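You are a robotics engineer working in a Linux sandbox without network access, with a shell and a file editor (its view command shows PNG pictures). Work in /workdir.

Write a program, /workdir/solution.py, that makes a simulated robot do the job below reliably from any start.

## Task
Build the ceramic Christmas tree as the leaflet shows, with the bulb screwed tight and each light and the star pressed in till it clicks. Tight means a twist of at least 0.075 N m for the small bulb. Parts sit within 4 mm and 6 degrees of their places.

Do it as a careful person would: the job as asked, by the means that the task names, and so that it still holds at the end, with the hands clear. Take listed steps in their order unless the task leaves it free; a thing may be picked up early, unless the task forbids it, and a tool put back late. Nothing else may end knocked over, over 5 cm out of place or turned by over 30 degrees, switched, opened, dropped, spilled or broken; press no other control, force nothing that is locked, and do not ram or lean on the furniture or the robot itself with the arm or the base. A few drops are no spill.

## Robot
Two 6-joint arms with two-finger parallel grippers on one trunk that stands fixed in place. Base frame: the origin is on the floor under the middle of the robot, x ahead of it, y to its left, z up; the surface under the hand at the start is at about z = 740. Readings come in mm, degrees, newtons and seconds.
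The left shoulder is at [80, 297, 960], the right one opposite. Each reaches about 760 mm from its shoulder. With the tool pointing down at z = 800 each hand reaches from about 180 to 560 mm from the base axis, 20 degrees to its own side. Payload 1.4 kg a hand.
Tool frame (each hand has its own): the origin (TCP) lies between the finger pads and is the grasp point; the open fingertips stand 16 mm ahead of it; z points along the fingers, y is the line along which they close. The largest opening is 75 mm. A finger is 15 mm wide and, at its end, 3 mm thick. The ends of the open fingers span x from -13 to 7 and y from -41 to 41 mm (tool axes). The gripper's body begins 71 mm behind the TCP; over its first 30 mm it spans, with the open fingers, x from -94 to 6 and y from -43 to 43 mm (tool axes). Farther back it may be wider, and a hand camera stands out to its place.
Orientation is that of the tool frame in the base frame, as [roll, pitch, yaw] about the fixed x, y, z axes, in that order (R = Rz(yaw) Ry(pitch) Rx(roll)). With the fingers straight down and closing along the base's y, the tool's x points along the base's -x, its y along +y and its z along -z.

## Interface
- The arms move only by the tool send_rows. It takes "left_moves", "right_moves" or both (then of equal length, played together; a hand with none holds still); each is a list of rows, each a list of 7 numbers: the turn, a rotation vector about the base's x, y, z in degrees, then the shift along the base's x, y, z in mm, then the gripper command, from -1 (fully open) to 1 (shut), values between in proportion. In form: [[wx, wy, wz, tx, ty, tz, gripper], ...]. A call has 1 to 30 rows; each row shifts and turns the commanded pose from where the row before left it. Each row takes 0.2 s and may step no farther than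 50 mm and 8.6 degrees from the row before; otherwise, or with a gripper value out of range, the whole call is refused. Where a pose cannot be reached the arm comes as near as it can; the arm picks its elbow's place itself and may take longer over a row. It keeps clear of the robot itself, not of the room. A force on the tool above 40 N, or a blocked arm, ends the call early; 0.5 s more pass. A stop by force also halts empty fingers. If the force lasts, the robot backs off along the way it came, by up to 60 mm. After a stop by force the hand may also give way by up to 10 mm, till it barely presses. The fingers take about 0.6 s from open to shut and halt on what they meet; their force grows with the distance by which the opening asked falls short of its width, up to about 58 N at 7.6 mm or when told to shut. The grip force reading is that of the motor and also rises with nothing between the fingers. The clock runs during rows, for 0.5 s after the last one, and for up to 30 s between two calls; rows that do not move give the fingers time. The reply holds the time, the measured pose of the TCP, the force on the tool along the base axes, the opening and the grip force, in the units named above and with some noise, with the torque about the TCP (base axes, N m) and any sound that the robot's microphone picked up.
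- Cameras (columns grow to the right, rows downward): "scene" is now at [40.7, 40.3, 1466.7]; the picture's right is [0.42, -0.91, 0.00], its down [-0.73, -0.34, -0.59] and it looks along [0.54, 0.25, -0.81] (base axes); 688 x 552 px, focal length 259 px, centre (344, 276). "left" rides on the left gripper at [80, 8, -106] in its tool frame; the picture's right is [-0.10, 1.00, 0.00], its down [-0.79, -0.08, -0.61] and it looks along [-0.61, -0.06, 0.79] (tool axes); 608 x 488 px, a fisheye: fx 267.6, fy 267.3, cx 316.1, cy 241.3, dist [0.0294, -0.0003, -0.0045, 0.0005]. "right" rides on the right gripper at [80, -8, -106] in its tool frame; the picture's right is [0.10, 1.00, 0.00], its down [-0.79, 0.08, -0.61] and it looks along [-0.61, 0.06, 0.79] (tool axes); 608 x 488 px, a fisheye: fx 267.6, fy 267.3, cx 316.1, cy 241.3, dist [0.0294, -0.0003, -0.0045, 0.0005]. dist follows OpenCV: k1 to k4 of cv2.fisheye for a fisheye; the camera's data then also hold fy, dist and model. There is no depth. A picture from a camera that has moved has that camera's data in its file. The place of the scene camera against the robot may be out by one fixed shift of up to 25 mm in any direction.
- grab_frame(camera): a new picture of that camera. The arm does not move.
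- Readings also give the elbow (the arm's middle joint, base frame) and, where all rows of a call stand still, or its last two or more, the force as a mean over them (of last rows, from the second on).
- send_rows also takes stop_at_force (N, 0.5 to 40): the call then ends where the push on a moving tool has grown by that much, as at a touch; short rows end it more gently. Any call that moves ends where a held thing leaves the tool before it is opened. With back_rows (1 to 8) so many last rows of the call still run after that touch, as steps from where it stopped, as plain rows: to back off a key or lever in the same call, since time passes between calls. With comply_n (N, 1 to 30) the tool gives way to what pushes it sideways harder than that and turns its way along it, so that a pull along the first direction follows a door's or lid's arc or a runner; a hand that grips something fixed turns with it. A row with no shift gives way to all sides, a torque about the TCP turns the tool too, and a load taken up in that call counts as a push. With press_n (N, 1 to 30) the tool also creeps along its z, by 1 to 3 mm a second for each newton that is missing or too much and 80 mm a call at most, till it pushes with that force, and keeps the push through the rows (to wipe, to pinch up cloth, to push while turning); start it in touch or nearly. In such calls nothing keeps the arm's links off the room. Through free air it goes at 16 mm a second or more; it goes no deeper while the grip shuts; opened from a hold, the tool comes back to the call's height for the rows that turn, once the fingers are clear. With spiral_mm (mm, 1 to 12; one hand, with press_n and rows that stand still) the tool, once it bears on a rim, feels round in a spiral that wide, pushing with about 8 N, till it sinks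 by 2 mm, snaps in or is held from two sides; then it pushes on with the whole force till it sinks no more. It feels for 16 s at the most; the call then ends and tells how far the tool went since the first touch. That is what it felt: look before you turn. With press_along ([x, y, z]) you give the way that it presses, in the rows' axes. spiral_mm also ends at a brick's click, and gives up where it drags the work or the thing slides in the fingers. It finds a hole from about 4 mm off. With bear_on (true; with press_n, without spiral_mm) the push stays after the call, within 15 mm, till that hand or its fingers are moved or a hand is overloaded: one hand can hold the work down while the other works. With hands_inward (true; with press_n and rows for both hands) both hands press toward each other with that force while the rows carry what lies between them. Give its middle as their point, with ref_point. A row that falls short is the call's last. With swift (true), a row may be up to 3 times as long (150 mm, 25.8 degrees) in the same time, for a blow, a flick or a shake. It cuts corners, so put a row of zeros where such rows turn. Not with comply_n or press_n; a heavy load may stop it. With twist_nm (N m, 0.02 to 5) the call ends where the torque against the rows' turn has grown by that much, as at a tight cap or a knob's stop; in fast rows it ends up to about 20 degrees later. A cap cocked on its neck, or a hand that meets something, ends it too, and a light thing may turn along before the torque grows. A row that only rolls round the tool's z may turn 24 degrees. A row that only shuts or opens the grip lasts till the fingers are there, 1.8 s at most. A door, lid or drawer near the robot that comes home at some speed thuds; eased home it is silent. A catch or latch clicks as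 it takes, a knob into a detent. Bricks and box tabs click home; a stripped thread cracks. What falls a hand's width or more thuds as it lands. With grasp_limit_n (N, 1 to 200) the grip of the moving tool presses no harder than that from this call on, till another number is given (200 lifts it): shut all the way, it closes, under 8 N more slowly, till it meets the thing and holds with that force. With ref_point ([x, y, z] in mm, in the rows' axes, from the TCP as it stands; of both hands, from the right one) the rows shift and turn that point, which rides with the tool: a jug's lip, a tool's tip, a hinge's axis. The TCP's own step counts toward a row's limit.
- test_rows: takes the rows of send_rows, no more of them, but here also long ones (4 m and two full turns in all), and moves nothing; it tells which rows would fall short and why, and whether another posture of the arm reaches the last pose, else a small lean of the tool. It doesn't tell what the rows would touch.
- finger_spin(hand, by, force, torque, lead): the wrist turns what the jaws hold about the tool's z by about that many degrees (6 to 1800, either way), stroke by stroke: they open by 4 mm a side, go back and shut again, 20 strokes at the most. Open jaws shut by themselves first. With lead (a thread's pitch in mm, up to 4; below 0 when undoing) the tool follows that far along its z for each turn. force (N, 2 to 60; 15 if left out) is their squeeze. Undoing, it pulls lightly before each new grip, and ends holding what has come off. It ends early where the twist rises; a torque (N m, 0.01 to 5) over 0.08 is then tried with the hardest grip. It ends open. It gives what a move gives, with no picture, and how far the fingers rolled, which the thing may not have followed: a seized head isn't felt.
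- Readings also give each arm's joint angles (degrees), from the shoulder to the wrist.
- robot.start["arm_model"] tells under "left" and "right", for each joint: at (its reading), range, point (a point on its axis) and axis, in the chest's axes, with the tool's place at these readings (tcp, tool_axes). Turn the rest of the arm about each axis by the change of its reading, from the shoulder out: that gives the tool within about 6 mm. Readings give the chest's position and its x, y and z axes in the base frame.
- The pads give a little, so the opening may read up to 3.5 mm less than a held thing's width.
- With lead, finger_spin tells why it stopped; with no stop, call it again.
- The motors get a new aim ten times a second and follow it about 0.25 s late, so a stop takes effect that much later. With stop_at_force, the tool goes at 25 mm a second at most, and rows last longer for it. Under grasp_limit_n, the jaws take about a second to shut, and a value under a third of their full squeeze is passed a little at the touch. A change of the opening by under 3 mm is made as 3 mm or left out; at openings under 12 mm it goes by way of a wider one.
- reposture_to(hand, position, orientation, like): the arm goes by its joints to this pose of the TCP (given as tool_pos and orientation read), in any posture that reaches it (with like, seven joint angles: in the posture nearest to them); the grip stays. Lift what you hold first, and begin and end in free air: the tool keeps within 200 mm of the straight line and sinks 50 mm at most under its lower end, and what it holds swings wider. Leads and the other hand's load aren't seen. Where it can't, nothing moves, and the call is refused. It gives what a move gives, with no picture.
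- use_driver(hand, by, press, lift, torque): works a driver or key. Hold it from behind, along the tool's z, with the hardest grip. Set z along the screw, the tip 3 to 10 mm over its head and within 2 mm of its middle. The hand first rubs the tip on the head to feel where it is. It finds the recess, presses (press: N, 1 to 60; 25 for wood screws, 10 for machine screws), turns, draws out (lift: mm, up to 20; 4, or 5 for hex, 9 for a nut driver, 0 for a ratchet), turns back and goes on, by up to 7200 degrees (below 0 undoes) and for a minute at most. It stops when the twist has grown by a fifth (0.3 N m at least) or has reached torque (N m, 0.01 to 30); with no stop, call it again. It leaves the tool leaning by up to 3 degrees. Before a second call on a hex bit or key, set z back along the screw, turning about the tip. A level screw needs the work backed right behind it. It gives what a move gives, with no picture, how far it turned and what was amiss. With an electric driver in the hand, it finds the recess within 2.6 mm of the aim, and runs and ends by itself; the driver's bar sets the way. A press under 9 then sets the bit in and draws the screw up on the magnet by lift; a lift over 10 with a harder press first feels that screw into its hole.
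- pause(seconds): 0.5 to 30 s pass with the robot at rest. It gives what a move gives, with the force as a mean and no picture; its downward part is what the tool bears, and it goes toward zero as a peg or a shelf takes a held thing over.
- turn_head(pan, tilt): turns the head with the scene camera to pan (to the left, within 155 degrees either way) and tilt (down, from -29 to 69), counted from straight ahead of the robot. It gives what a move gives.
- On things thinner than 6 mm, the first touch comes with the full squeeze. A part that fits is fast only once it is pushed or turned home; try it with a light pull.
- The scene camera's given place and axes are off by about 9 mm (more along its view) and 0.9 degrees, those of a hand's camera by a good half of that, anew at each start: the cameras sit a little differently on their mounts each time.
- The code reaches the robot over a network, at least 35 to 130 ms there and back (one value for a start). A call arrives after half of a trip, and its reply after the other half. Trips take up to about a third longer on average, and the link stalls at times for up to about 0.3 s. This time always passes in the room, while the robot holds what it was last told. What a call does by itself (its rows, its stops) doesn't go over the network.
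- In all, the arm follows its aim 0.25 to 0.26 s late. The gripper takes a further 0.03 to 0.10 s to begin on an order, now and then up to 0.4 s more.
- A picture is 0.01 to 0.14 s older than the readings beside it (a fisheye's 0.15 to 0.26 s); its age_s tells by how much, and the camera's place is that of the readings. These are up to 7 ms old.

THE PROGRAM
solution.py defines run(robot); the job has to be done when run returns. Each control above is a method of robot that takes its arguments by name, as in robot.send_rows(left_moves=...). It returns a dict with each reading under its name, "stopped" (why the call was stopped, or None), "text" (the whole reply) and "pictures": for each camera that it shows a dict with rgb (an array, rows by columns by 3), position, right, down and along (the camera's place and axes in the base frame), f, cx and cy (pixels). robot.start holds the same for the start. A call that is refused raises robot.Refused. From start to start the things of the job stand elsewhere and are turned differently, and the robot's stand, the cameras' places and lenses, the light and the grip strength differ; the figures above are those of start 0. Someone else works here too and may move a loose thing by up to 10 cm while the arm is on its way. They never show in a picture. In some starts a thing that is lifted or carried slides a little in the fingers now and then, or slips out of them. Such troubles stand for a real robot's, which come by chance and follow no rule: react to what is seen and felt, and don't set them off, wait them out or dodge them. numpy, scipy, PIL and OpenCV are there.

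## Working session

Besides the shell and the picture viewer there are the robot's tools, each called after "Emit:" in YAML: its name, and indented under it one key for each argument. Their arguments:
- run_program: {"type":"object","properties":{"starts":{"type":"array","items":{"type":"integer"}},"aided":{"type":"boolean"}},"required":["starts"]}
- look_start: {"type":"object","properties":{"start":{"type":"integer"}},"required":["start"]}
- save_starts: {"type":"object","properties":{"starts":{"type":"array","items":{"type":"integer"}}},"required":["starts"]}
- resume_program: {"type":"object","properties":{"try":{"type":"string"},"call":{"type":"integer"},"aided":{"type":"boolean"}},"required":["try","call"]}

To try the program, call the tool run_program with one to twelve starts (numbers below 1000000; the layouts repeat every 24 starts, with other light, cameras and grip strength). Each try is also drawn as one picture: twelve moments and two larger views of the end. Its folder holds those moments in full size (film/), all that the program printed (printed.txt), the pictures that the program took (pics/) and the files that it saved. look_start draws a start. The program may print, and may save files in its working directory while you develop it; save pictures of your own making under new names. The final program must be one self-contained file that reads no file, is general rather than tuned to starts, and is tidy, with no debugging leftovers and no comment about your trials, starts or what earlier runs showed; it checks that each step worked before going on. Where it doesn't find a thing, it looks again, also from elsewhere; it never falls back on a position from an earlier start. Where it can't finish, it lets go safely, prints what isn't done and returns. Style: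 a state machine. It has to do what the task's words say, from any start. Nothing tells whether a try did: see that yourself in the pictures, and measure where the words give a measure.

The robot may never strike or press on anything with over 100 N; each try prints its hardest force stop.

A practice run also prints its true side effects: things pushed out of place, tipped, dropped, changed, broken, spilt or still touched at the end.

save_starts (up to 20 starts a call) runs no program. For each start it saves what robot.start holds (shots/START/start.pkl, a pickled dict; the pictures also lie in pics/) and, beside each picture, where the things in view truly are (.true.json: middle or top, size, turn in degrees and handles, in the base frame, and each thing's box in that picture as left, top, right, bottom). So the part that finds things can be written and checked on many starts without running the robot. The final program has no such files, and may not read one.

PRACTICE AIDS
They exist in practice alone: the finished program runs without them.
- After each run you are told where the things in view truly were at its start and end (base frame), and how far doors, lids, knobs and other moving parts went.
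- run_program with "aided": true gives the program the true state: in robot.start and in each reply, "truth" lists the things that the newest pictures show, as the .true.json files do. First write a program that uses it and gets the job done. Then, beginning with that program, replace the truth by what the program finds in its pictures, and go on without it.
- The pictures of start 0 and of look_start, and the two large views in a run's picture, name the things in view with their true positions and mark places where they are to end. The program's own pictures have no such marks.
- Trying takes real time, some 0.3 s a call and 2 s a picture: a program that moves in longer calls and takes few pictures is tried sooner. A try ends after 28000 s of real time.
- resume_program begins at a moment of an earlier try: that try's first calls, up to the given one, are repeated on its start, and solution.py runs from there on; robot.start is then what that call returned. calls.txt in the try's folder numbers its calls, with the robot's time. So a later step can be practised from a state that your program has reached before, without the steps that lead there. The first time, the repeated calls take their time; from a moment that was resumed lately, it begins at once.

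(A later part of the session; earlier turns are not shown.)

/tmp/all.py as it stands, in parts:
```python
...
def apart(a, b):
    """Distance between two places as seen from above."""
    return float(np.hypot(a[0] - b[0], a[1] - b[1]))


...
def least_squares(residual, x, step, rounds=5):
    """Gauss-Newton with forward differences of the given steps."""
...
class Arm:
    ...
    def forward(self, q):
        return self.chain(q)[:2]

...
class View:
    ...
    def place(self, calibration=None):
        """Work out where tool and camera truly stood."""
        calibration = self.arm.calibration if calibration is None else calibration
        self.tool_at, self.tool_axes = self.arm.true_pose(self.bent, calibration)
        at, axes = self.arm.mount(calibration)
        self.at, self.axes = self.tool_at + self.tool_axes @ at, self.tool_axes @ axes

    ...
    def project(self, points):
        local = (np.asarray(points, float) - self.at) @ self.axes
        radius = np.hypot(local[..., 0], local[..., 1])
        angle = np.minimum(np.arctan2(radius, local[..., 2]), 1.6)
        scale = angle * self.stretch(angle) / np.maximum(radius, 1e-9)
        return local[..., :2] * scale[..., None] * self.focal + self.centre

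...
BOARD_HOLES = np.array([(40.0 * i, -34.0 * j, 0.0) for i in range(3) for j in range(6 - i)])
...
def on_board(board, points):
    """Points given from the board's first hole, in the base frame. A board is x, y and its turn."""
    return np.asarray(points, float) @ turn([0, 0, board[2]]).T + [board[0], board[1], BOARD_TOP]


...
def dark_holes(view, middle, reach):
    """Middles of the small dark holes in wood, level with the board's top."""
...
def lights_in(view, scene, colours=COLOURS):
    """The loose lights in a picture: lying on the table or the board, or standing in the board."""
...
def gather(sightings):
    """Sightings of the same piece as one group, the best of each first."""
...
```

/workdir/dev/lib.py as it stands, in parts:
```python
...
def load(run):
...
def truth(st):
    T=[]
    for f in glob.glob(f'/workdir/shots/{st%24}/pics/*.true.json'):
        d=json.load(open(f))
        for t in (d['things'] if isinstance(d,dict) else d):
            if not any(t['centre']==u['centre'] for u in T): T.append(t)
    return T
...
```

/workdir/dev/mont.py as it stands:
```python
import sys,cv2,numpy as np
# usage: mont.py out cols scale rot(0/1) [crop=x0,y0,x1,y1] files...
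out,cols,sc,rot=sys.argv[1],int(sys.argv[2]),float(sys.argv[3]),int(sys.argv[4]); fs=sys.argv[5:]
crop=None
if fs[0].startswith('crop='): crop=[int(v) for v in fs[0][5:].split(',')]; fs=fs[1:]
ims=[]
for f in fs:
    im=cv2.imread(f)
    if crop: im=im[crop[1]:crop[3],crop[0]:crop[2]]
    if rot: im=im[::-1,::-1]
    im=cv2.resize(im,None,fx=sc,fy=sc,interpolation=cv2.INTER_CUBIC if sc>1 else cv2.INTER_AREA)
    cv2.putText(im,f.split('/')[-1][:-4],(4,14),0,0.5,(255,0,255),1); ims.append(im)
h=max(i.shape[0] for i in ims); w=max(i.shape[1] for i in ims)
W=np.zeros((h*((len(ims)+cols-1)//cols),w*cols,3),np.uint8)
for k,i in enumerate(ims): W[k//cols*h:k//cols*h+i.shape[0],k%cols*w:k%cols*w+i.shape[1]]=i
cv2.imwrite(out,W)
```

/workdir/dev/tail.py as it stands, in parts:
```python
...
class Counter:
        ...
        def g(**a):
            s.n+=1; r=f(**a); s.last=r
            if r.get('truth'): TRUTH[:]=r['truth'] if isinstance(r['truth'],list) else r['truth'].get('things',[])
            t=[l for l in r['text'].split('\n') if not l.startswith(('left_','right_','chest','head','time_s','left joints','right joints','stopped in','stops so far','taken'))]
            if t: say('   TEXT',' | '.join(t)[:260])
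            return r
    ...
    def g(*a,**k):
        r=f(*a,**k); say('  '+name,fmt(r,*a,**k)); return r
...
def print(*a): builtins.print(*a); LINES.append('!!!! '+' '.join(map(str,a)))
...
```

```bash
cd /workdir/dev; cat > t.py <<'E'
from lib import *
b,V,S=load('028_start3'); sc=b.scene; T=truth(3)
for i in (7,14,21,22,23):
    v=V[i]; d=json.load(open(v.f[:-4]+'.json')); a=v.arm; p,R=a.forward(v.bent); print(i,v.f[-14:],v.n,{k:d[k] for k in d if k in('age_s','position')},p+R@a.lens_at,v.at)
    for l in lights_in(v,sc):
        c=l.foot+20*l.axes[:,2]; t=min([t for t in T if l.kind in t['name']] or [None],key=lambda t:apart(t['centre'],c) if t else 0)
        if i==22: print('    ',l.kind,c,c-t['centre'] if t else '',round(l.part,2))
E
python3 t.py; sed -n 44,56p ../runs/028_start3/calls.txt | cut -c1-200; python3 mont.py /tmp/m.png 2 1 1 $(ls ../runs/028_start3/pics/*.png | grep -v 000_| sed -n '8p;23p')
```

```text
7 s/025_left.png 21 {'position': [243.6, -78.9, 981.4], 'age_s': 0.236} [243.8  -78.4  978.74] [226.61 -77.1  985.82]
14 /046_right.png 37 {'position': [313.3, -275.4, 916.8], 'age_s': 0.243} [ 311.59 -276.32  915.56] [ 302.95 -283.19  909.8 ]
21 /066_right.png 52 {'position': [259.8, -78.9, 1045.1], 'age_s': 0.224} [ 260.14  -79.03 1043.55] [ 260.75  -89.93 1045.39]
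22 /068_right.png 54 {'position': [439.2, -81.7, 997.3], 'age_s': 0.242} [438.89 -80.49 992.98] [439.34 -92.94 996.51]
     red [ 564.36 -205.73  745.85] [ 5.36 -7.73 -0.15] 1.0
     red [356.87 154.49 745.85] [ 4.87 13.49 -0.15] 1.0
     red [ 644.41 -116.22  745.85] [13.41 -6.22 -0.15] 1.0
     red [575.96  14.75 745.85] [12.96  2.75 -0.15] 1.0
     red [612.72 174.78 745.85] [20.72 12.78 -0.15] 1.0
     yellow [540.06 -68.43 745.85] [-137.94  -31.43   -0.15] 0.89
     yellow [697.83 -40.01 745.85] [19.83 -3.01 -0.15] 1.0
     yellow [678.72  75.34 745.85] [22.72  5.34 -0.15] 1.0
     blue [400.13  23.62 745.85]  0.71
     blue [381.54  98.76 745.85]  1.0
23 /071_right.png 56 {'position': [426.7, -257.7, 1002.9], 'age_s': 0.24} [ 425.92 -256.99 1000.22] [ 418.64 -265.54 1002.62]
44 90.8 s grab_frame
45 93.3 s send_rows
46 93.4 s grab_frame
47 97.8 s send_rows
48 108.3 s send_rows
49 108.3 s grab_frame
50 110.8 s send_rows
51 110.9 s grab_frame
52 113.6 s send_rows
53 113.7 s grab_frame
54 116.1 s send_rows
55 116.2 s grab_frame
56 120.1 s send_rows
```

View /tmp/m.png

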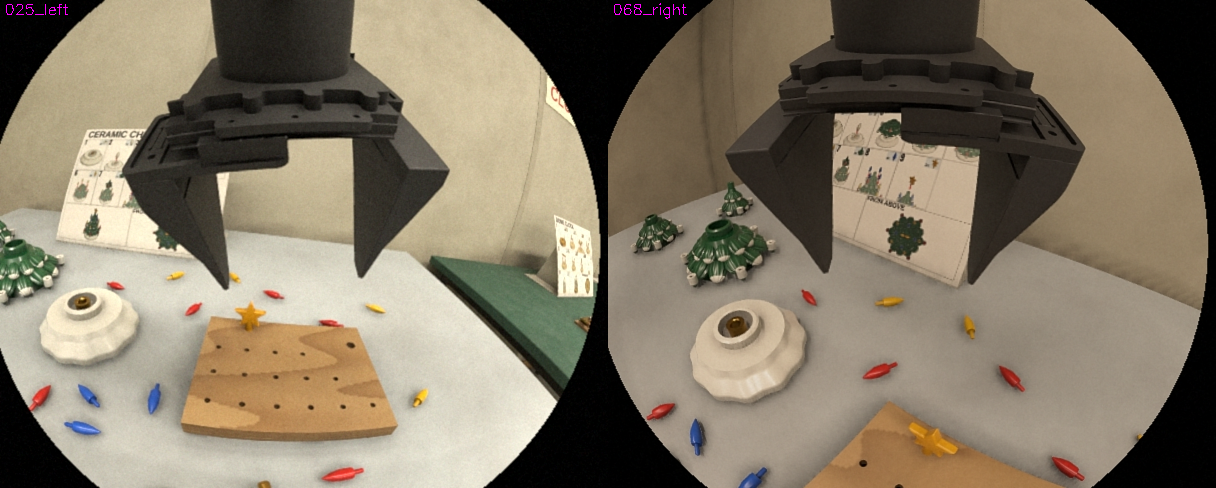

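```bash
cd /workdir/dev; cat > t.py <<'E'
from lib import *
b,V,S=load('028_start3'); sc=b.scene; vs=V[:]
per=[[l for l in lights_in(v,sc) if l.part>.95] for v in vs]
G=gather([l for i,p in enumerate(per) for l in p if i not in(7,14,22)]); M=[(g[0].kind,np.median([l.middle for l in g],0)) for g in G if len(g)>2]
for i in (3,7,11,14,20,22,23,30,32):
    v=vs[i]; P=[];X=[]
    for l in per[i]:
        k,m=min([x for x in M if x[0]==l.kind],key=lambda x:apart(x[1],l.middle))
        if apart(m,l.middle)<40: P.append(v.project(l.middle)); X.append(m)
    H=on_board(sc.board,BOARD_HOLES); h=dark_holes(v,H.mean(0),135); d=cdist(h,H)
    if i!=22:
      for k in range(len(h)):
        if d[k].min()<12: P.append(v.project(h[k])); X.append(H[d[k].argmin()])
    P,X=np.array(P),np.array(X); b0=v.bent.copy()
    def res(x): v.bent=b0+x; v.place(); return np.r_[(v.project(X)-P).ravel(),x/3]
    r0=res(np.zeros(6)); x,r=least_squares(res,np.zeros(6),np.full(6,.01)); one=[]
    for j in range(6):
        y,rr=least_squares(lambda y:res(np.eye(6)[j]*y[0]),[0.],np.array([.01])); one.append('%.1f:%.1f'%(y[0],np.abs(rr[:-6]).mean()))
    print(i,len(P),'%.1f -> %.1f'%(np.abs(r0).mean(),np.abs(r[:-6]).mean()),x.round(1),one,'move',(b0-vs[i-1].e['bent']).round())
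E
python3 t.py
```

```text
3 24 0.7 -> 0.1 [-0.1  0.4 -0.6  0.7 -0.  -0.3] ['-0.1:0.8', '0.1:0.4', '0.1:0.5', '0.2:0.6', '0.1:0.8', '-0.1:0.8'] move [  3. -28.  50. -49.  13.  69.]
7 28 1.9 -> 0.2 [-0.1 -0.4  0.7 -1.  -0.4 -0.4] ['0.2:2.0', '-0.3:1.6', '-0.4:1.2', '-0.5:0.7', '-0.3:2.2', '0.4:2.1'] move [  1.  14. -35.  37.   3.  19.]
11 25 0.5 -> 0.2 [ 0.1 -0.2  0.  -0.   0.1  0.1] ['0.1:0.6', '-0.2:0.3', '-0.1:0.5', '-0.1:0.5', '-0.2:0.4', '-0.0:0.6'] move [-37.   4.  18.  -7. -44. -79.]
14 25 0.6 -> 0.2 [ 0.  -0.1 -0.5  1.1  0.2  0. ] ['-0.0:0.6', '0.1:0.4', '0.1:0.4', '0.1:0.3', '0.0:0.6', '0.2:0.6'] move [  4. -57.  92. -77.  10.  17.]
20 24 0.5 -> 0.2 [-0.1 -0.  -0.2  0.2 -0.1  0.1] ['-0.1:0.6', '-0.2:0.2', '-0.1:0.2', '-0.2:0.3', '-0.0:0.6', '0.4:0.4'] move [-38. -13.  -7.  22. -43. -93.]
22 8 6.5 -> 0.6 [ 0.4 -0.6  3.7 -1.   0.4  0.1] ['0.1:8.6', '2.0:2.5', '2.3:0.9', '2.4:2.9', '-0.0:8.8', '-0.6:9.0'] move [-18.  35. -52.   4.   0.  -0.]
23 13 1.1 -> 0.2 [ 0.   0.   0.2 -0.   0.2  0.1] ['-0.1:1.1', '0.3:0.3', '0.2:0.5', '0.2:0.9', '0.2:1.1', '-0.5:0.6'] move [-23. -28.  48. -21.   0.  -0.]
30 13 1.2 -> 1.0 [ 0.   0.9 -1.5  0.7 -0.1  0. ] ['-0.0:1.5', '0.1:1.1', '0.1:1.2', '0.1:1.3', '0.1:1.5', '-0.1:1.4'] move [ 21.  43. -50.   7.   1.   2.]
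32 7 0.8 -> 0.4 [ 0.1 -1.4  2.4 -1.1  0.5  0.4] ['0.2:1.0', '0.0:1.2', '0.1:1.2', '0.3:1.0', '-0.3:1.0', '0.4:1.1'] move [ -16.   33.  -54.  -17.  -40. -136.]
```

```bash
cd /workdir; ls; ls dev dev/src; wc -l dev/src/*.py; cat dev/build.sh dev/d.sh
```

```text
__pycache__
dev
pics
runs
shots
solution.py
start0
dev:
aims.py
build.sh
cal015.pkl
cal6.py
calib1.py
calib2.py
calib3.py
calib4.py
calib5.py
cam.py
d.sh
drawlib.py
ex
exlib.py
kin.py
lib.py
mont.py
resume.py
src
sub.py
t.py
t1.py
t_ba.py
t_ba0.py
t_cal.py
t_clear.py
t_find.py
t_p.py
t_p2.py
tail.py
truecam.py
vis.py
x.sh
xhead.py
xlib.py

dev/src:
10_geometry.py
20_arm.py
25_view.py
27_outline.py
28_things.py
30_rig.py
40_calibrate.py
50_find.py
55_plan.py
58_hands.py
60_builder.py
   76 dev/src/10_geometry.py
  172 dev/src/20_arm.py
   94 dev/src/25_view.py
  104 dev/src/27_outline.py
  206 dev/src/28_things.py
  234 dev/src/30_rig.py
  164 dev/src/40_calibrate.py
  285 dev/src/50_find.py
  158 dev/src/55_plan.py
  156 dev/src/58_hands.py
  269 dev/src/60_builder.py
 1918 total
#!/bin/bash
# build.sh [experiment.py]
cd /workdir; cat dev/src/*.py "$@" > solution.py; python3 -m py_compile solution.py
#!/bin/bash
# d.sh [extra.py ...] : development build
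cd /workdir; dev/build.sh dev/tail.py "$@"
```

```bash
cd /workdir/dev/src; cat 0*.py 10_geometry.py 20_arm.py
```

```text
import collections
import copy
import heapq
import itertools

import cv2
import numpy as np
from scipy.spatial.distance import cdist
from scipy.spatial.transform import Rotation

# ---------------------------------------------------------------- geometry

UP = np.array([0.0, 0.0, 1.0])
TABLE = 740.0


def turn(vector):
    """Rotation matrix of a rotation vector in degrees."""
    return cv2.Rodrigues(np.radians(np.asarray(vector, float)))[0]


def turn_of(matrix):
    """Rotation vector, in degrees, of a rotation matrix."""
    return Rotation.from_matrix(matrix).as_rotvec(degrees=True)


def unit(v):
    v = np.asarray(v, float)
    return v / np.linalg.norm(v, axis=-1, keepdims=True)


def cross(a, b):
    return np.array([a[1] * b[2] - a[2] * b[1], a[2] * b[0] - a[0] * b[2], a[0] * b[1] - a[1] * b[0]])


def heading(degrees):
    return np.array([np.cos(np.radians(degrees)), np.sin(np.radians(degrees)), 0.0])


def bearing(v):
    return float(np.degrees(np.arctan2(v[1], v[0])))


def apart(a, b):
    """Distance between two places as seen from above."""
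    return float(np.hypot(a[0] - b[0], a[1] - b[1]))


def wrap(angle, period=360.0):
    return (angle + period / 2) % period - period / 2


def either_way(*sizes):
    return [0] + [sign * size for size in sizes for sign in (1, -1)]


def frame_along(axis):
    """Some rotation whose z is the given axis."""
    axis = unit(axis)
    x = unit(cross(np.eye(3)[np.argmin(np.abs(axis))], axis))
    return np.array([x, cross(axis, x), axis]).T


def attitude(yaw, pitch=0.0, roll=0.0):
    """Tool rotation: fingers down, leaned toward the heading yaw by pitch, the camera trailing."""
    return turn([0, 0, yaw]) @ turn([0, -pitch, 0]) @ turn([roll, 0, 0]) @ np.diag([-1.0, 1.0, -1.0])


def least_squares(residual, x, step, rounds=5):
    """Gauss-Newton with forward differences of the given steps."""
    x = np.array(x, float)
    for _ in range(rounds):
        r = residual(x)
        jac = np.array([residual(x + e) - r for e in np.diag(step)]).T
        x = x - step * np.linalg.lstsq(jac, r, rcond=None)[0]
    return x, residual(x)


# ---------------------------------------------------------------- arms

JOINTS = [0, 1, 3, 4, 5, 6]
DEAD_BAND = np.array([0.05, 0.2, 0.15, 0.45, 0.45, 0.45])  # degrees by which friction holds each joint back
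PLAY = np.array([0.07, 0.0, 0.0, 0.03, 0.09, 0.08])  # degrees of backlash behind each motor
STIFFNESS = np.array([6.5, 6.5, 6.5, 0.21, 0.18, 0.18])  # N m a degree between aim and motor
SAG = np.array([0.0, 0.045, 0.0, 0.42, 1.1, 0.0])  # degrees a N m between motor and link, under the arm's weight
YIELD = np.array([0.02, 0.02, 0.02, 0.85, 1.5, 0.0])  # the same under a load on the tool
# Calibration: joint offsets, camera shift and turn on its mount, shift and lean of the arm's foot.
SPREAD = np.array([2.5, 2.5, 2.5, 2.5, 2.5, 2.5, 6, 6, 6, 1.5, 1.5, 1.5, 10, 10, 5, 1, 1])
PAD = np.array([0.0, 0.0, 10.0])


def balls(*chains):
    """Balls as rows of x, y, z and radius, from chains given by their first ball, last ball and count."""
    return np.concatenate([np.linspace(first, last, count) for first, last, count in chains])


FINGER = balls(((5, 1.5, 15, 1.5), (-5, 1.5, 15, 1.5), 3),
               ((5, 1, 7, 1), (5, 1, -70, 1), 9), ((5, 4, 7, 1), (5, 21, -65, 1), 9),
               ((-11, 1, 8, 1), (-92, 1, -68, 1), 13), ((-11, 3.5, 8, 1), (-92, 12, -68, 1), 13),
               ((-8, 6, -15, 5), (-30, 10, -60, 10), 4), ((-45, 7, -50, 7), (-65, 7, -65, 7), 2))
HAND = balls(((-10, -38, -85, 14), (-10, 38, -85, 14), 5), ((-78, -38, -85, 14), (-78, 38, -85, 14), 5),
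             ((-44, 0, -105, 42), (-44, 0, -240, 48), 5), ((-10, 0, -115, 6), (65, 0, -113, 10), 7))


class Arm:
    """Kinematics of one arm, both as its motors read it and as it truly stands."""

    def __init__(self, name, start):
        self.name, self.side = name, 1 if name == "left" else -1
        model, chest = start["arm_model"][name], np.array(start["chest position"], float)
        self.home = np.array(model["at"], float)[JOINTS]
        self.limits = np.array(model["range"], float)[JOINTS]
        self.points = np.array(model["point"], float)[JOINTS] + chest
        self.axes = unit(np.array(model["axis"], float)[JOINTS])
        self.tcp = np.array(model["tcp"], float) + chest
        self.tool = Rotation.from_matrix(np.array(model["tool_axes"]).T).as_matrix()
        self.foot = self.points[0]
        self.calibration, self.gains = np.zeros(17), None
        self.q, self.drift, self.grip = self.home.copy(), np.zeros(6), -1.0
        self.lag, self.push = {1: DEAD_BAND.copy(), -1: -DEAD_BAND}, None
        self.read(start)
        self.aim = self.q.copy()
        self.let_go()
        position, rotation = self.forward(self.q)
        picture = start["pictures"][name]
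        self.lens_at = rotation.T @ (np.array(picture["position"]) - position)
        self.lens_axes = rotation.T @ picture_axes(picture)

    def chain(self, q):
        rotation, shift, points, axes = np.eye(3), np.zeros(3), [], []
        for point, axis, angle in zip(self.points, self.axes, q - self.home):
            points.append(rotation @ point + shift)
            axes.append(rotation @ axis)
            step = turn(axis * angle)
            shift = shift + rotation @ (point - step @ point)
            rotation = rotation @ step
        return rotation @ self.tcp + shift, rotation @ self.tool, np.array(points), np.array(axes)

    def forward(self, q):
        return self.chain(q)[:2]

    def inverse(self, position, rotation, q):
        """Joint angles near q for a pose as read, and what is left of the error."""
        q, weight, left = np.array(q, float), np.array([1, 1, 1, 4, 4, 4.0]), []
        for _ in range(30):
            at, facing, points, axes = self.chain(q)
            miss = cv2.Rodrigues(rotation @ facing.T)[0][:, 0]
            error = np.r_[position - at, np.degrees(miss)] * weight
            left.append(np.linalg.norm(error))
            if left[-1] < 0.01 or (len(left) > 8 and left[-1] > 0.9 * left[-4]):
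                break
            jac = np.vstack([np.radians(np.cross(axes, at - points).T), axes.T]) * weight[:, None]
            step = np.linalg.solve(jac.T @ jac + 0.01 * np.eye(6), jac.T @ error)
            q = np.clip(q + step * min(1, 25 / np.abs(step).max()), *self.limits.T)
        return q, left[-1]

    def read(self, reply):
        """Take new readings, and from their change the side on which each joint's play lies."""
        self.force = np.array(reply[self.name + "_ft_force"], float)
        self.gap = float(reply[self.name + "_finger_gap"])
        rotation = Rotation.from_euler("xyz", reply[self.name + "_orientation"], degrees=True).as_matrix()
        rough = np.array(reply[self.name + "_joint angles"], float)[JOINTS]
        q = self.inverse(np.array(reply[self.name + "_tool_pos"], float), rotation, rough)[0]
        self.drift = np.clip(self.drift + np.where(np.abs(q - self.q) > 0.08, q - self.q, 0) / 0.12, -1, 1)
        self.q = q

    def torques(self, q, force, point=PAD):
        """What each joint has to give for a point of the tool to exert a force."""
        at, facing, points, axes = self.chain(q)
        return np.cross(axes, at + facing @ point - points) @ force / 1000

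    def bend(self, q, drift):
        """How far the links lie from the motors under their weight and that of the load, and by their play."""
        at, facing, points, axes = self.chain(q)
        centres = np.vstack([(points[1:5] + points[2:6]) / 2, at + facing @ [-38, 0, -105], at + facing @ PAD])
        weights = np.array([11.8, 8.8, 4.4, 3.9, 6.9, self.weight]) / 1000
        torque = np.zeros(6)
        for i in (1, 3, 4):
            torque[i] = axes[i] @ cross(UP, weights[i - 1:] @ (centres[i - 1:] - points[i]))
        return SAG * torque - PLAY * drift

    def true_pose(self, bent, calibration):
        position, rotation = self.forward(bent + calibration[:6])
        lean = turn([calibration[15], calibration[16], 0])
        return self.foot + lean @ (position - self.foot) + calibration[12:15], lean @ rotation

    def pose(self, q=None):
        """True pose of the tool, now or at the given motor angles."""
        drift = self.drift if q is None else 0.0
        q = self.q if q is None else q
        return self.true_pose(q + self.bend(q, drift), self.calibration)

    def where(self, point):
        """True place of a point of the tool."""
        position, rotation = self.pose()
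        return position + rotation @ point

    def mount(self, calibration=None):
        """True place and axes of the camera in the tool frame."""
        c = self.calibration if calibration is None else calibration
        return self.lens_at + c[6:9], turn(c[9:12]) @ self.lens_axes

    def solve(self, position, rotation, seed=None, spare=1.0):
        """Motor angles for a true pose, or None where it lies out of reach."""
        c = self.calibration
        lean = turn([c[15], c[16], 0]).T
        position = self.foot + lean @ (np.asarray(position, float) - c[12:15] - self.foot)
        bent, error = self.inverse(position, lean @ rotation, self.home if seed is None else seed)
        q = bent - c[:6]
        if error > 0.3 or np.any(q < self.limits[:, 0] + spare) or np.any(q > self.limits[:, 1] - spare):
            return None
        return q - self.bend(q, 0.0)

    def hand(self, position, rotation, gap):
        """Balls that cover the hand at a pose."""
        finger = FINGER + [0, gap / 2, 0, 0]
        return placed(np.vstack([finger, finger * [1, -1, 1, 1], HAND, [*self.lens_at, 14]]), position, rotation)

    def body(self, q, gap=None):
        """Balls that cover the forearm, the hand and its load."""
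        points = self.chain(q)[2] + self.calibration[12:15]
        forearm = balls(((*points[2], 50), (*points[3], 45), 6))
        pose = self.pose(q)
        return np.vstack([self.hand(*pose, self.gap if gap is None else gap), forearm, placed(self.bulk, *pose)])

    def take_up(self, thing, hold):
        """Note that the hand holds a thing, and how that lies in it: the fingers have drawn it to their middle."""
        position, rotation = self.pose()
        self.held, self.hold, self.held_axes = thing, hold, rotation.T @ thing.axes
        self.held_at = rotation.T @ (thing.foot - position) - [0, rotation[:, 1] @ (thing.middle - position), 0]
        self.bulk = placed(thing.bulk(), self.held_at, self.held_axes)

    def holding_upright(self, foot, yaw):
        """Pose of the tool, at a heading, with which what it holds stands upright on a place."""
        down = -self.held_axes[:, 2]
        rotation = attitude(yaw, np.degrees(np.arctan2(down[0], down[2])))
        return foot - rotation @ self.held_at, rotation

    def let_go(self):
        self.held, self.weight, self.bulk = None, 0.0, np.zeros((0, 4))


def placed(rows, position, rotation):
    return np.c_[rows[:, :3] @ rotation.T + position, rows[:, 3]]


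def picture_axes(picture):
    return Rotation.from_matrix(np.array([picture["right"], picture["down"], picture["along"]]).T).as_matrix()cat: '0*.py': No such file or directory
```

```bash
cd /workdir/dev/src; cat 25_view.py 27_outline.py 28_things.py
```

```text
# ---------------------------------------------------------------- pictures

class View:
    """One picture of a hand's fisheye camera, with the pose it was taken from."""

    def __init__(self, picture, arm):
        self.arm, self.rgb = arm, np.asarray(picture["rgb"], np.float32)
        self.focal = np.array([picture["f"], picture["fy"]], float)
        self.centre = np.array([picture["cx"], picture["cy"]], float)
        self.dist = np.array(picture["dist"], float)
        q = arm.inverse(arm.forward(arm.q)[0], picture_axes(picture) @ arm.lens_axes.T, arm.q)[0]
        self.bent = q + arm.bend(q, arm.drift)
        self.place()
        if arm.gains is None:
            arm.gains = white_balance(self)
        self.rgb = self.rgb * arm.gains

    def place(self, calibration=None):
        """Work out where tool and camera truly stood."""
        calibration = self.arm.calibration if calibration is None else calibration
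        self.tool_at, self.tool_axes = self.arm.true_pose(self.bent, calibration)
        at, axes = self.arm.mount(calibration)
        self.at, self.axes = self.tool_at + self.tool_axes @ at, self.tool_axes @ axes

    def stretch(self, angle):
        k, square = self.dist, angle * angle
        return 1 + square * (k[0] + square * (k[1] + square * (k[2] + square * k[3])))

    def project(self, points):
        local = (np.asarray(points, float) - self.at) @ self.axes
        radius = np.hypot(local[..., 0], local[..., 1])
        angle = np.minimum(np.arctan2(radius, local[..., 2]), 1.6)
        scale = angle * self.stretch(angle) / np.maximum(radius, 1e-9)
        return local[..., :2] * scale[..., None] * self.focal + self.centre

    def rays(self, pixels):
        flat = (np.asarray(pixels, float) - self.centre) / self.focal
        radius = np.linalg.norm(flat, axis=-1)
        angle = radius
        for _ in range(5):
            angle = radius / self.stretch(angle)
        scale = np.sin(angle) / np.maximum(radius, 1e-9)
        return np.concatenate([flat * scale[..., None], np.cos(angle)[..., None]], -1) @ self.axes.T

    def on_level(self, pixels, z):
        rays = self.rays(pixels)
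        return self.at + rays * ((z - self.at[2]) / np.minimum(rays[..., 2], -1e-3))[..., None]

    def sample(self, points):
        """Colours seen at an array (rows by columns) of points."""
        pixels = self.project(points).astype(np.float32)
        return cv2.remap(self.rgb, pixels[..., 0], pixels[..., 1], cv2.INTER_LINEAR)

    def plan(self, middle, reach, step):
        """The level through middle as seen from above, and the point under each of its pixels."""
        span = np.arange(-reach, reach + step / 2, step)
        points = np.stack([*np.meshgrid(span, span, indexing="ij"), np.zeros((len(span),) * 2)], -1) + middle
        return self.sample(points), points


def white_balance(view):
    """Gains that make the table a neutral grey."""
    patch = view.plan(np.array([480.0, 130.0, TABLE]), 180, 5)[0].reshape(-1, 3)
    level = patch.mean(1)
    grey = patch[(level > 90) & (level < 245) & (np.ptp(patch, axis=1) < 0.3 * level)]
    white = np.median(grey, 0) if len(grey) > 100 else np.ones(3)
    return (white.mean() / white).astype(np.float32)


def disc(radius, step, inner=0.0, sector=None):
    """Averaging kernel over a disc, a ring or a sixth of a ring."""
    half = int(np.ceil(radius / step))
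    x, y = np.mgrid[-half:half + 1, -half:half + 1] * step
    r = np.hypot(x, y)
    weight = np.clip((radius - r) / step + 0.5, 0, 1) * np.clip((r - inner) / step + 0.5 + (inner == 0), 0, 1)
    if sector is not None:
        weight = weight * (np.abs(wrap(np.degrees(np.arctan2(y, x)) - 60 * sector)) <= 30)
    return (weight / weight.sum()).astype(np.float32)


def peaks(score, points, least, apart):
    """Places of a map's local maxima, to a fraction of a pixel, strongest first."""
    top = (score >= cv2.dilate(score, np.ones((apart, apart), np.uint8))) & (score > least)
    top[:1], top[-1:], top[:, :1], top[:, -1:] = False, False, False, False
    found = []
    for i, j in sorted(zip(*np.nonzero(top)), key=lambda ij: -score[ij]):
        place = points[i, j].copy()
        for a, b in ((1, 0), (0, 1)):
            low, mid, high = score[i - a, j - b], score[i, j], score[i + a, j + b]
            place += (points[i + a, j + b] - points[i, j]) * 0.5 * (high - low) / max(2 * mid - low - high, 1e-6)
        found.append(place)
    return np.array(found).reshape(-1, 3)


# ---------------------------------------------------------------- outlines

def lathe(*profiles):
    """A round shape as convex pieces, each from a list of (distance along z, radius)."""
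    angles = np.arange(32) * np.pi / 16
    return [np.array([(r * np.cos(a), r * np.sin(a), s) for s, r in profile for a in angles]) for profile in profiles]


def star_point(angle):
    """One of the star's five points as a convex piece. The star's plane is that of x and z."""
    corners = [(0, 0), (angle - 36, 9.2), (angle, 20.5), (angle + 36, 9.2)]
    return np.array([(r * heading(a)[1], y, 36 + r * heading(a)[0]) for a, r in corners for y in (-3.5, 3.5)])


PEG = [(0, 2.0), (0.7, 2.45), (12, 2.45)]
LIGHT_BODY = [(11.5, 5.6), (14, 5.85), (23, 5.85), (26, 5.45), (29, 4.85), (32, 4.15), (35, 3.05), (38, 1.7), (40, 0.5)]
BULB_CAP = [(0, 4.6), (1, 5.5), (11, 5.5)]
BULB_GLASS = [(11, 7.0), (16, 9.2), (22, 10.7), (28, 11), (34, 10.4), (40, 8.6), (46, 6), (50, 3.8), (51, 2)]
STAR_NECK = [(11.5, 5.3), (28, 3.4)]
SOCKET = lathe([(-12.6, 7.3), (0, 7.3)])
SOCKET_HOLE = lathe([(-0.6, 2.9)])


def tint(rgb, colour):
    """How much of a colour each pixel holds."""
    red, green, blue = np.moveaxis(rgb, -1, 0)
    if colour == "red":
        return np.maximum(red - np.maximum(green, blue), 0)
    if colour == "yellow":
        return np.maximum(np.minimum(red, green) - blue - 0.9 * np.abs(red - green), 0)
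    if colour == "gold":
        return np.maximum(np.minimum(red, green) - blue, 0)
    if colour == "blue":
        return np.maximum(blue - np.maximum(red, green), 0)
    if colour == "green":
        return np.maximum(green - np.maximum(red, blue), 0)
    if colour == "cream":
        return np.minimum(blue + 3 * (red - blue), 3 * blue - red)
    return rgb.min(-1) * (1 if colour == "white" else -1)


def outline(view, shape, origin, axes=np.eye(3)):
    """Points on the outline of a shape in a picture, and the outward direction at each of them."""
    pieces = []
    for piece in shape:
        points = origin + piece @ axes.T
        hull = points[cv2.convexHull(view.project(points).astype(np.float32), returnPoints=False)[:, 0]]
        pieces.append((hull, view.project(hull)))
    samples, normals = [], []
    for hull, pixels in pieces:
        sides = np.roll(pixels, -1, 0) - pixels
        lengths = np.hypot(*sides.T) + 1e-9
        ends = np.cumsum(lengths)
        along = np.linspace(0, ends[-1], int(np.clip(ends[-1] / 1.5, 12, 90)), endpoint=False)
        k = np.searchsorted(ends, along)
        points = hull[k] + (np.roll(hull, -1, 0) - hull)[k] * (1 - (ends[k] - along) / lengths[k])[:, None]
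        free = [all(cv2.pointPolygonTest(other.astype(np.float32), tuple(map(float, pixel)), True) < -0.3
                    for _, other in pieces if other is not pixels) for pixel in view.project(points)]
        samples.append(points[free])
        normals.append((sides[k, ::-1] * [1, -1] / lengths[k, None])[free])
    return np.concatenate(samples), np.concatenate(normals)


def fit_edges(view, colour, points, normals, moves, rounds=4):
    """Shift an outline onto the edges of a colour by a blend of moves, each given at its full size.

    Returns the share of each move, the mean strength of the edges and the part of the outline that has one.
    """
    pixels = view.project(points)
    flows = [(view.project(points + move) - view.project(points - move)) / 2 for move in moves]
    flows = np.array([*flows, normals])
    spans = np.linalg.norm(flows, axis=2).max(1)
    size = np.array(view.rgb.shape[1::-1])
    low = np.clip(pixels.min(0) - 1.5 * spans.sum() - 8, 0, size - 8).astype(int)
    high = np.clip(pixels.max(0) + 1.5 * spans.sum() + 8, low + 8, size).astype(int)
    image = tint(view.rgb[low[1]:high[1], low[0]:high[0]], colour)
    best, size = np.zeros(len(flows)), np.ones(len(flows))
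    for _ in range(rounds):
        counts = np.clip(np.ceil(size * spans / 1.3), 2, (12, 12, 5)[len(moves) - 1]).astype(int)
        counts[-1] = 1
        smooth = cv2.GaussianBlur(image, (0, 0), np.clip(0.7 * (size * spans / counts).max(), 0.7, 3))
        axes = [np.linspace(-s, s, 2 * n + 1) for s, n in zip(size, counts)]
        grid = best + np.stack(np.meshgrid(*axes), -1).reshape(-1, len(flows))
        at = (pixels - low + np.tensordot(grid, flows, 1)).astype(np.float32)
        slope = -sum(cv2.remap(cv2.Scharr(smooth, -1, 1 - k, k, scale=1 / 32), at[..., 0], at[..., 1],
                               cv2.INTER_CUBIC) * normals[:, k] for k in range(2))
        score = (slope / np.sqrt(np.abs(slope) + 3)).mean(1)
        best, size, edges = grid[score.argmax()], 0.8 * size / np.maximum(counts, 2), slope[score.argmax()]
    return best[:-1], score.max(), (edges > 2.0).mean()


def sight(view, colour, shape, origin, reach, axes=np.eye(3)):
    """Find a shape within reach of origin, across the line of sight. Returns its place and the edges' part."""
    across = frame_along(origin - view.at)[:, :2].T * reach
    shares, _, part = fit_edges(view, colour, *outline(view, shape, origin, axes), across)
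    return origin + shares @ across, part


def crossing(first, a, second, b):
    """Where the bearings of two sighted places cross, at the height that the first view gives."""
    u, v = a - first.at, b - second.at
    return first.at + u * np.linalg.solve(np.array([u[:2], -v[:2]]).T, (second.at - first.at)[:2])[0]


# ---------------------------------------------------------------- things

BOARD_TOP = 758.4
BOARD_HOLES = np.array([(40.0 * i, -34.0 * j, 0.0) for i in range(3) for j in range(6 - i)])
BOARD_MIDDLE, BOARD_HALF = np.array([55.0, -84.0, 0.0]), np.array([85.0, 105.0])
STAR_HOLE = np.array([120.0, -34.0, 0.0])
PEG_LENGTH, MOUTH = 11.5, 23.2
COLOURS = ("red", "yellow", "blue")
NAMES = {"bulb": "bulb", "star": "star", **{colour: colour + " light" for colour in COLOURS}}


def on_board(board, points):
    """Points given from the board's first hole, in the base frame. A board is x, y and its turn."""
    return np.asarray(points, float) @ turn([0, 0, board[2]]).T + [board[0], board[1], BOARD_TOP]


def level_at(board, place, inset=0.0):
    """Height of what a thing lies on at a place: the board or the table."""
    local = (place - on_board(board, BOARD_MIDDLE)) @ turn([0, 0, board[2]])
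    return BOARD_TOP if np.all(np.abs(local[:2]) < BOARD_HALF - inset) else TABLE


class Piece:
    """A light, the bulb or the star: the end of its peg or cap, and its axes, z toward its tip."""

    def __init__(self, kind, foot, axes):
        self.kind, self.foot, self.axes = kind, np.array(foot, float), axes
        self.view, self.score, self.part, self.quality = None, 0.0, 0.0, 0.0
        self.shape, self.end, self.length, self.radius, self.waist, self.droop = FORMS.get(kind, FORMS["light"])
        self.colour, self.end_colour = {"bulb": ("cream", "gold"), "star": ("yellow",) * 2}.get(kind, (kind,) * 2)
        self.name, self.weight = NAMES[kind], 0.0

    @classmethod
    def laid(cls, kind, middle, yaw, level):
        """A piece that lies on a level with its tip toward yaw."""
        piece = cls(kind, middle, np.eye(3))
        piece.axes = turn([0, 0, yaw]) @ turn([0, 90 + piece.droop, 0])
        piece.foot = np.r_[middle[:2], level + piece.radius] - piece.waist * piece.axes[:, 2]
        return piece

    @classmethod
    def stood(cls, kind, mouth, yaw=0.0):
        """A piece that stands in a hole, which hides its peg."""
        piece = cls(kind, mouth - PEG_LENGTH * UP, turn([0, 0, yaw]))
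        piece.shape = piece.shape[1:] if kind in COLOURS else piece.shape
        return piece

    @property
    def middle(self):
        return self.foot + self.waist * self.axes[:, 2]

    @property
    def lying(self):
        return bool(self.axes[2, 2] < 0.5)

    @property
    def yaw(self):
        return bearing(self.axes[:, 2 if self.lying else 0])

    def grasp(self, yaw, pitch, slide=0.0):
        """Pose of the tool that takes it, slide mm toward its tip. Where it lies, the fingers go down to its level."""
        rotation, middle = attitude(yaw, pitch), self.middle + slide * self.axes[:, 2]
        if not self.lying:
            return middle - rotation @ ([0, 0, 10] if self.kind == "star" else [0.5, 0, 14]), rotation
        position = middle - rotation @ [np.clip(pitch / 5, 0, 6), 0, 16]
        position[2] = self.middle[2] - self.radius - (FINGER[:, :3] @ rotation[2] - FINGER[:, 3]).min()
        return position, rotation

    def bulk(self):
        """Balls that cover it, in its own axes."""
        if self.kind == "star":
            return balls(((0, 0, 3, 3), (0, 0, 52, 5), 7), ((-16, 0, 41, 5), (16, 0, 41, 5), 5),
                         ((-10, 0, 23, 5), (10, 0, 23, 5), 2))
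        return balls(((0, 0, 2, self.radius / 2), (0, 0, self.waist - 5, self.radius), 4),
                     ((0, 0, self.waist, self.radius), (0, 0, self.length - 3, self.radius / 2), 5))


# Shape, shape of the lower end, length, radius, where the fingers take it, and how far its tip hangs when it lies.
FORMS = {"light": (lathe(PEG, LIGHT_BODY), lathe(PEG, LIGHT_BODY[:3]), 40.0, 5.85, 19.5, 0.0),
         "bulb": (lathe(BULB_GLASS), lathe(BULB_CAP), 51.0, 11.0, 26.0, 4.0),
         "star": (lathe(STAR_NECK) + [star_point(72 * k) for k in range(5)], lathe(PEG, STAR_NECK),
                  56.5, 3.5, 37.0, 0.0)}


class Tier:
    """The base or a tier of the tree: the middle of its foot and its axes, x toward its first socket."""

    def __init__(self, name, colour, count, ring, height, collar, shoulder, seat, weight):
        self.kind, self.name, self.colour, self.count, self.ring = "tier", name, colour, count, ring
        self.height, self.collar, self.shoulder, self.seat, self.weight = height, collar, shoulder, seat, weight
        self.foot, self.axes, self.stacked, self.filled, self.radius = None, np.eye(3), False, [], collar

    @property
    def yaw(self):
        return bearing(self.axes[:, 0])

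    @property
    def level(self):
        return self.seat if self.stacked else TABLE

    @property
    def middle(self):
        """Where the fingers take it."""
        return self.foot + UP * (self.height - (5 if self.collar > 10 else 9))

    def grasp(self, yaw, pitch, slide=0.0):
        rotation = attitude(yaw, pitch)
        return self.middle + slide * UP - rotation @ PAD, rotation

    def at(self, place, sockets=1):
        """A copy that stands in the tree at a place with all its lights; with more sockets it covers any turn."""
        ghost = copy.copy(self)
        ghost.foot, ghost.count = np.r_[place[:2], self.seat], self.count * sockets
        ghost.filled = range(ghost.count)
        return ghost

    def mouths(self):
        """Mouths of the sockets, in its own axes."""
        return np.array([self.ring * heading(360 * k / self.count) + MOUTH * UP for k in range(self.count)])

    def fittings(self):
        """Balls that cover the sockets and the lights in them, in its own axes."""
        rows = [[*(mouth + rise * UP), radius] for k, mouth in enumerate(self.mouths())
                for rise, radius in [(-6, 9)] + [(4, 6), (12, 6), (19, 5), (25, 3.5)] * (k in self.filled)]
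        return np.array(rows).reshape(-1, 4)

    def bulk(self):
        rim = [[*((self.ring - 18) * heading(a) + 12 * UP), 12] for a in range(0, 360, 20)]
        return np.vstack([rim, [0, 0, 15, 15], self.fittings()])

    def distance(self, points):
        """About how far points lie from its body and collar."""
        r, z = np.hypot(*(points - self.foot)[:, :2].T), points[:, 2] - self.foot[2]
        wide, narrow, low, high = self.ring - 6, self.shoulder, 24, self.height - (13 if self.collar > 10 else 22)
        slope = ((r - wide) * (high - low) + (z - low) * (wide - narrow)) / np.hypot(high - low, wide - narrow)
        body = np.maximum(np.maximum(r - wide, z - high), slope)
        return np.maximum(np.minimum(body, np.maximum(r - self.collar, z - self.height)), -z)


class Scene:
    """What is known to stand on the table."""

    def __init__(self):
        self.board, self.leaflet, self.extent, self.pieces = None, None, None, []
        self.base = Tier("base", None, 0, 78.0, 47.0, 27.0, 52.0, TABLE, 10.0)
        self.tiers = [Tier("large tier", "red", 6, 89.0, 72.0, 25.0, 39.0, 775.0, 4.3),
                      Tier("middle tier", "yellow", 5, 67.0, 66.0, 17.0, 31.0, 833.0, 2.5),
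                      Tier("small tier", "blue", 4, 46.5, 82.0, 8.0, 14.0, 885.0, 1.5)]
        self.fitted = []

    def loose(self, *kinds):
        return [piece for piece in self.pieces if piece.kind in kinds]

    def obstacles(self, *without):
        things = [t for t in [self.base, *self.tiers, *self.pieces, *self.fitted]
                  if t.foot is not None and t not in without]
        boxes = [TRUNK] + [self.leaflet] * (self.leaflet is not None)
        if self.extent is None:
            return Obstacles(things, boxes + [UNSEEN])
        return Obstacles(things, boxes + [(on_board(self.board, BOARD_MIDDLE), self.board[2], BOARD_HALF)])

    def places(self):
        """Level places to lay a piece on: on the board first, then on the table among where things were seen."""
        places = list(on_board(self.board, [(x, y, 0) for x in (10, 55, 100) for y in (-150, -105, -60, -20)]))
        table = [np.array([x, y, TABLE]) for x in range(270, 600, 45) for y in range(-330, 400, 45)]
        table = [place for place in table if level_at(self.board, place, -35) == TABLE
                 and cv2.pointPolygonTest(self.extent, tuple(place[:2]), False) > 0]
        return places + sorted(table, key=lambda place: apart(place, places[1]))


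# Boxes that stand on the floor: the middle of the top, the turn and half the sides.
TRUNK = (np.array([0.0, 0.0, 925.0]), 0.0, np.array([135.0, 350.0]))
UNSEEN = (np.array([500.0, 200.0, 825.0]), 0.0, np.array([400.0, 700.0]))


class Obstacles:
    """Things to keep clear of."""

    def __init__(self, things, boxes, extra=np.zeros((0, 4))):
        self.things, self.boxes, self.extra = things, boxes, extra
        self.tiers = [t for t in things if isinstance(t, Tier)]
        self.balls = np.vstack([extra] + [placed(t.fittings() if t in self.tiers else t.bulk(), t.foot, t.axes)
                                          for t in things])

    def plus(self, extra=np.zeros((0, 4)), things=()):
        return Obstacles([*self.things, *things], self.boxes, np.vstack([self.extra, extra]))

    def room(self, body):
        """The least distance between the given balls and anything else."""
        points = body[:, :3]
        distance = points[:, 2] - TABLE
        for top, yaw, half in self.boxes:
            local = (points - top) @ turn([0, 0, yaw])
            beyond = np.c_[np.abs(local[:, :2]) - half, local[:, 2]]
            outside = np.linalg.norm(np.maximum(beyond, 0), axis=1)
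            distance = np.minimum(distance, outside + np.minimum(beyond.max(1), 0))
        for tier in self.tiers:
            distance = np.minimum(distance, tier.distance(points))
        return min((distance - body[:, 3]).min(), between(body, self.balls))


def between(first, second):
    """The least distance between two sets of balls."""
    return (cdist(first[:, :3], second[:, :3]) - first[:, 3:] - second[:, 3]).min(initial=1000.0)
```

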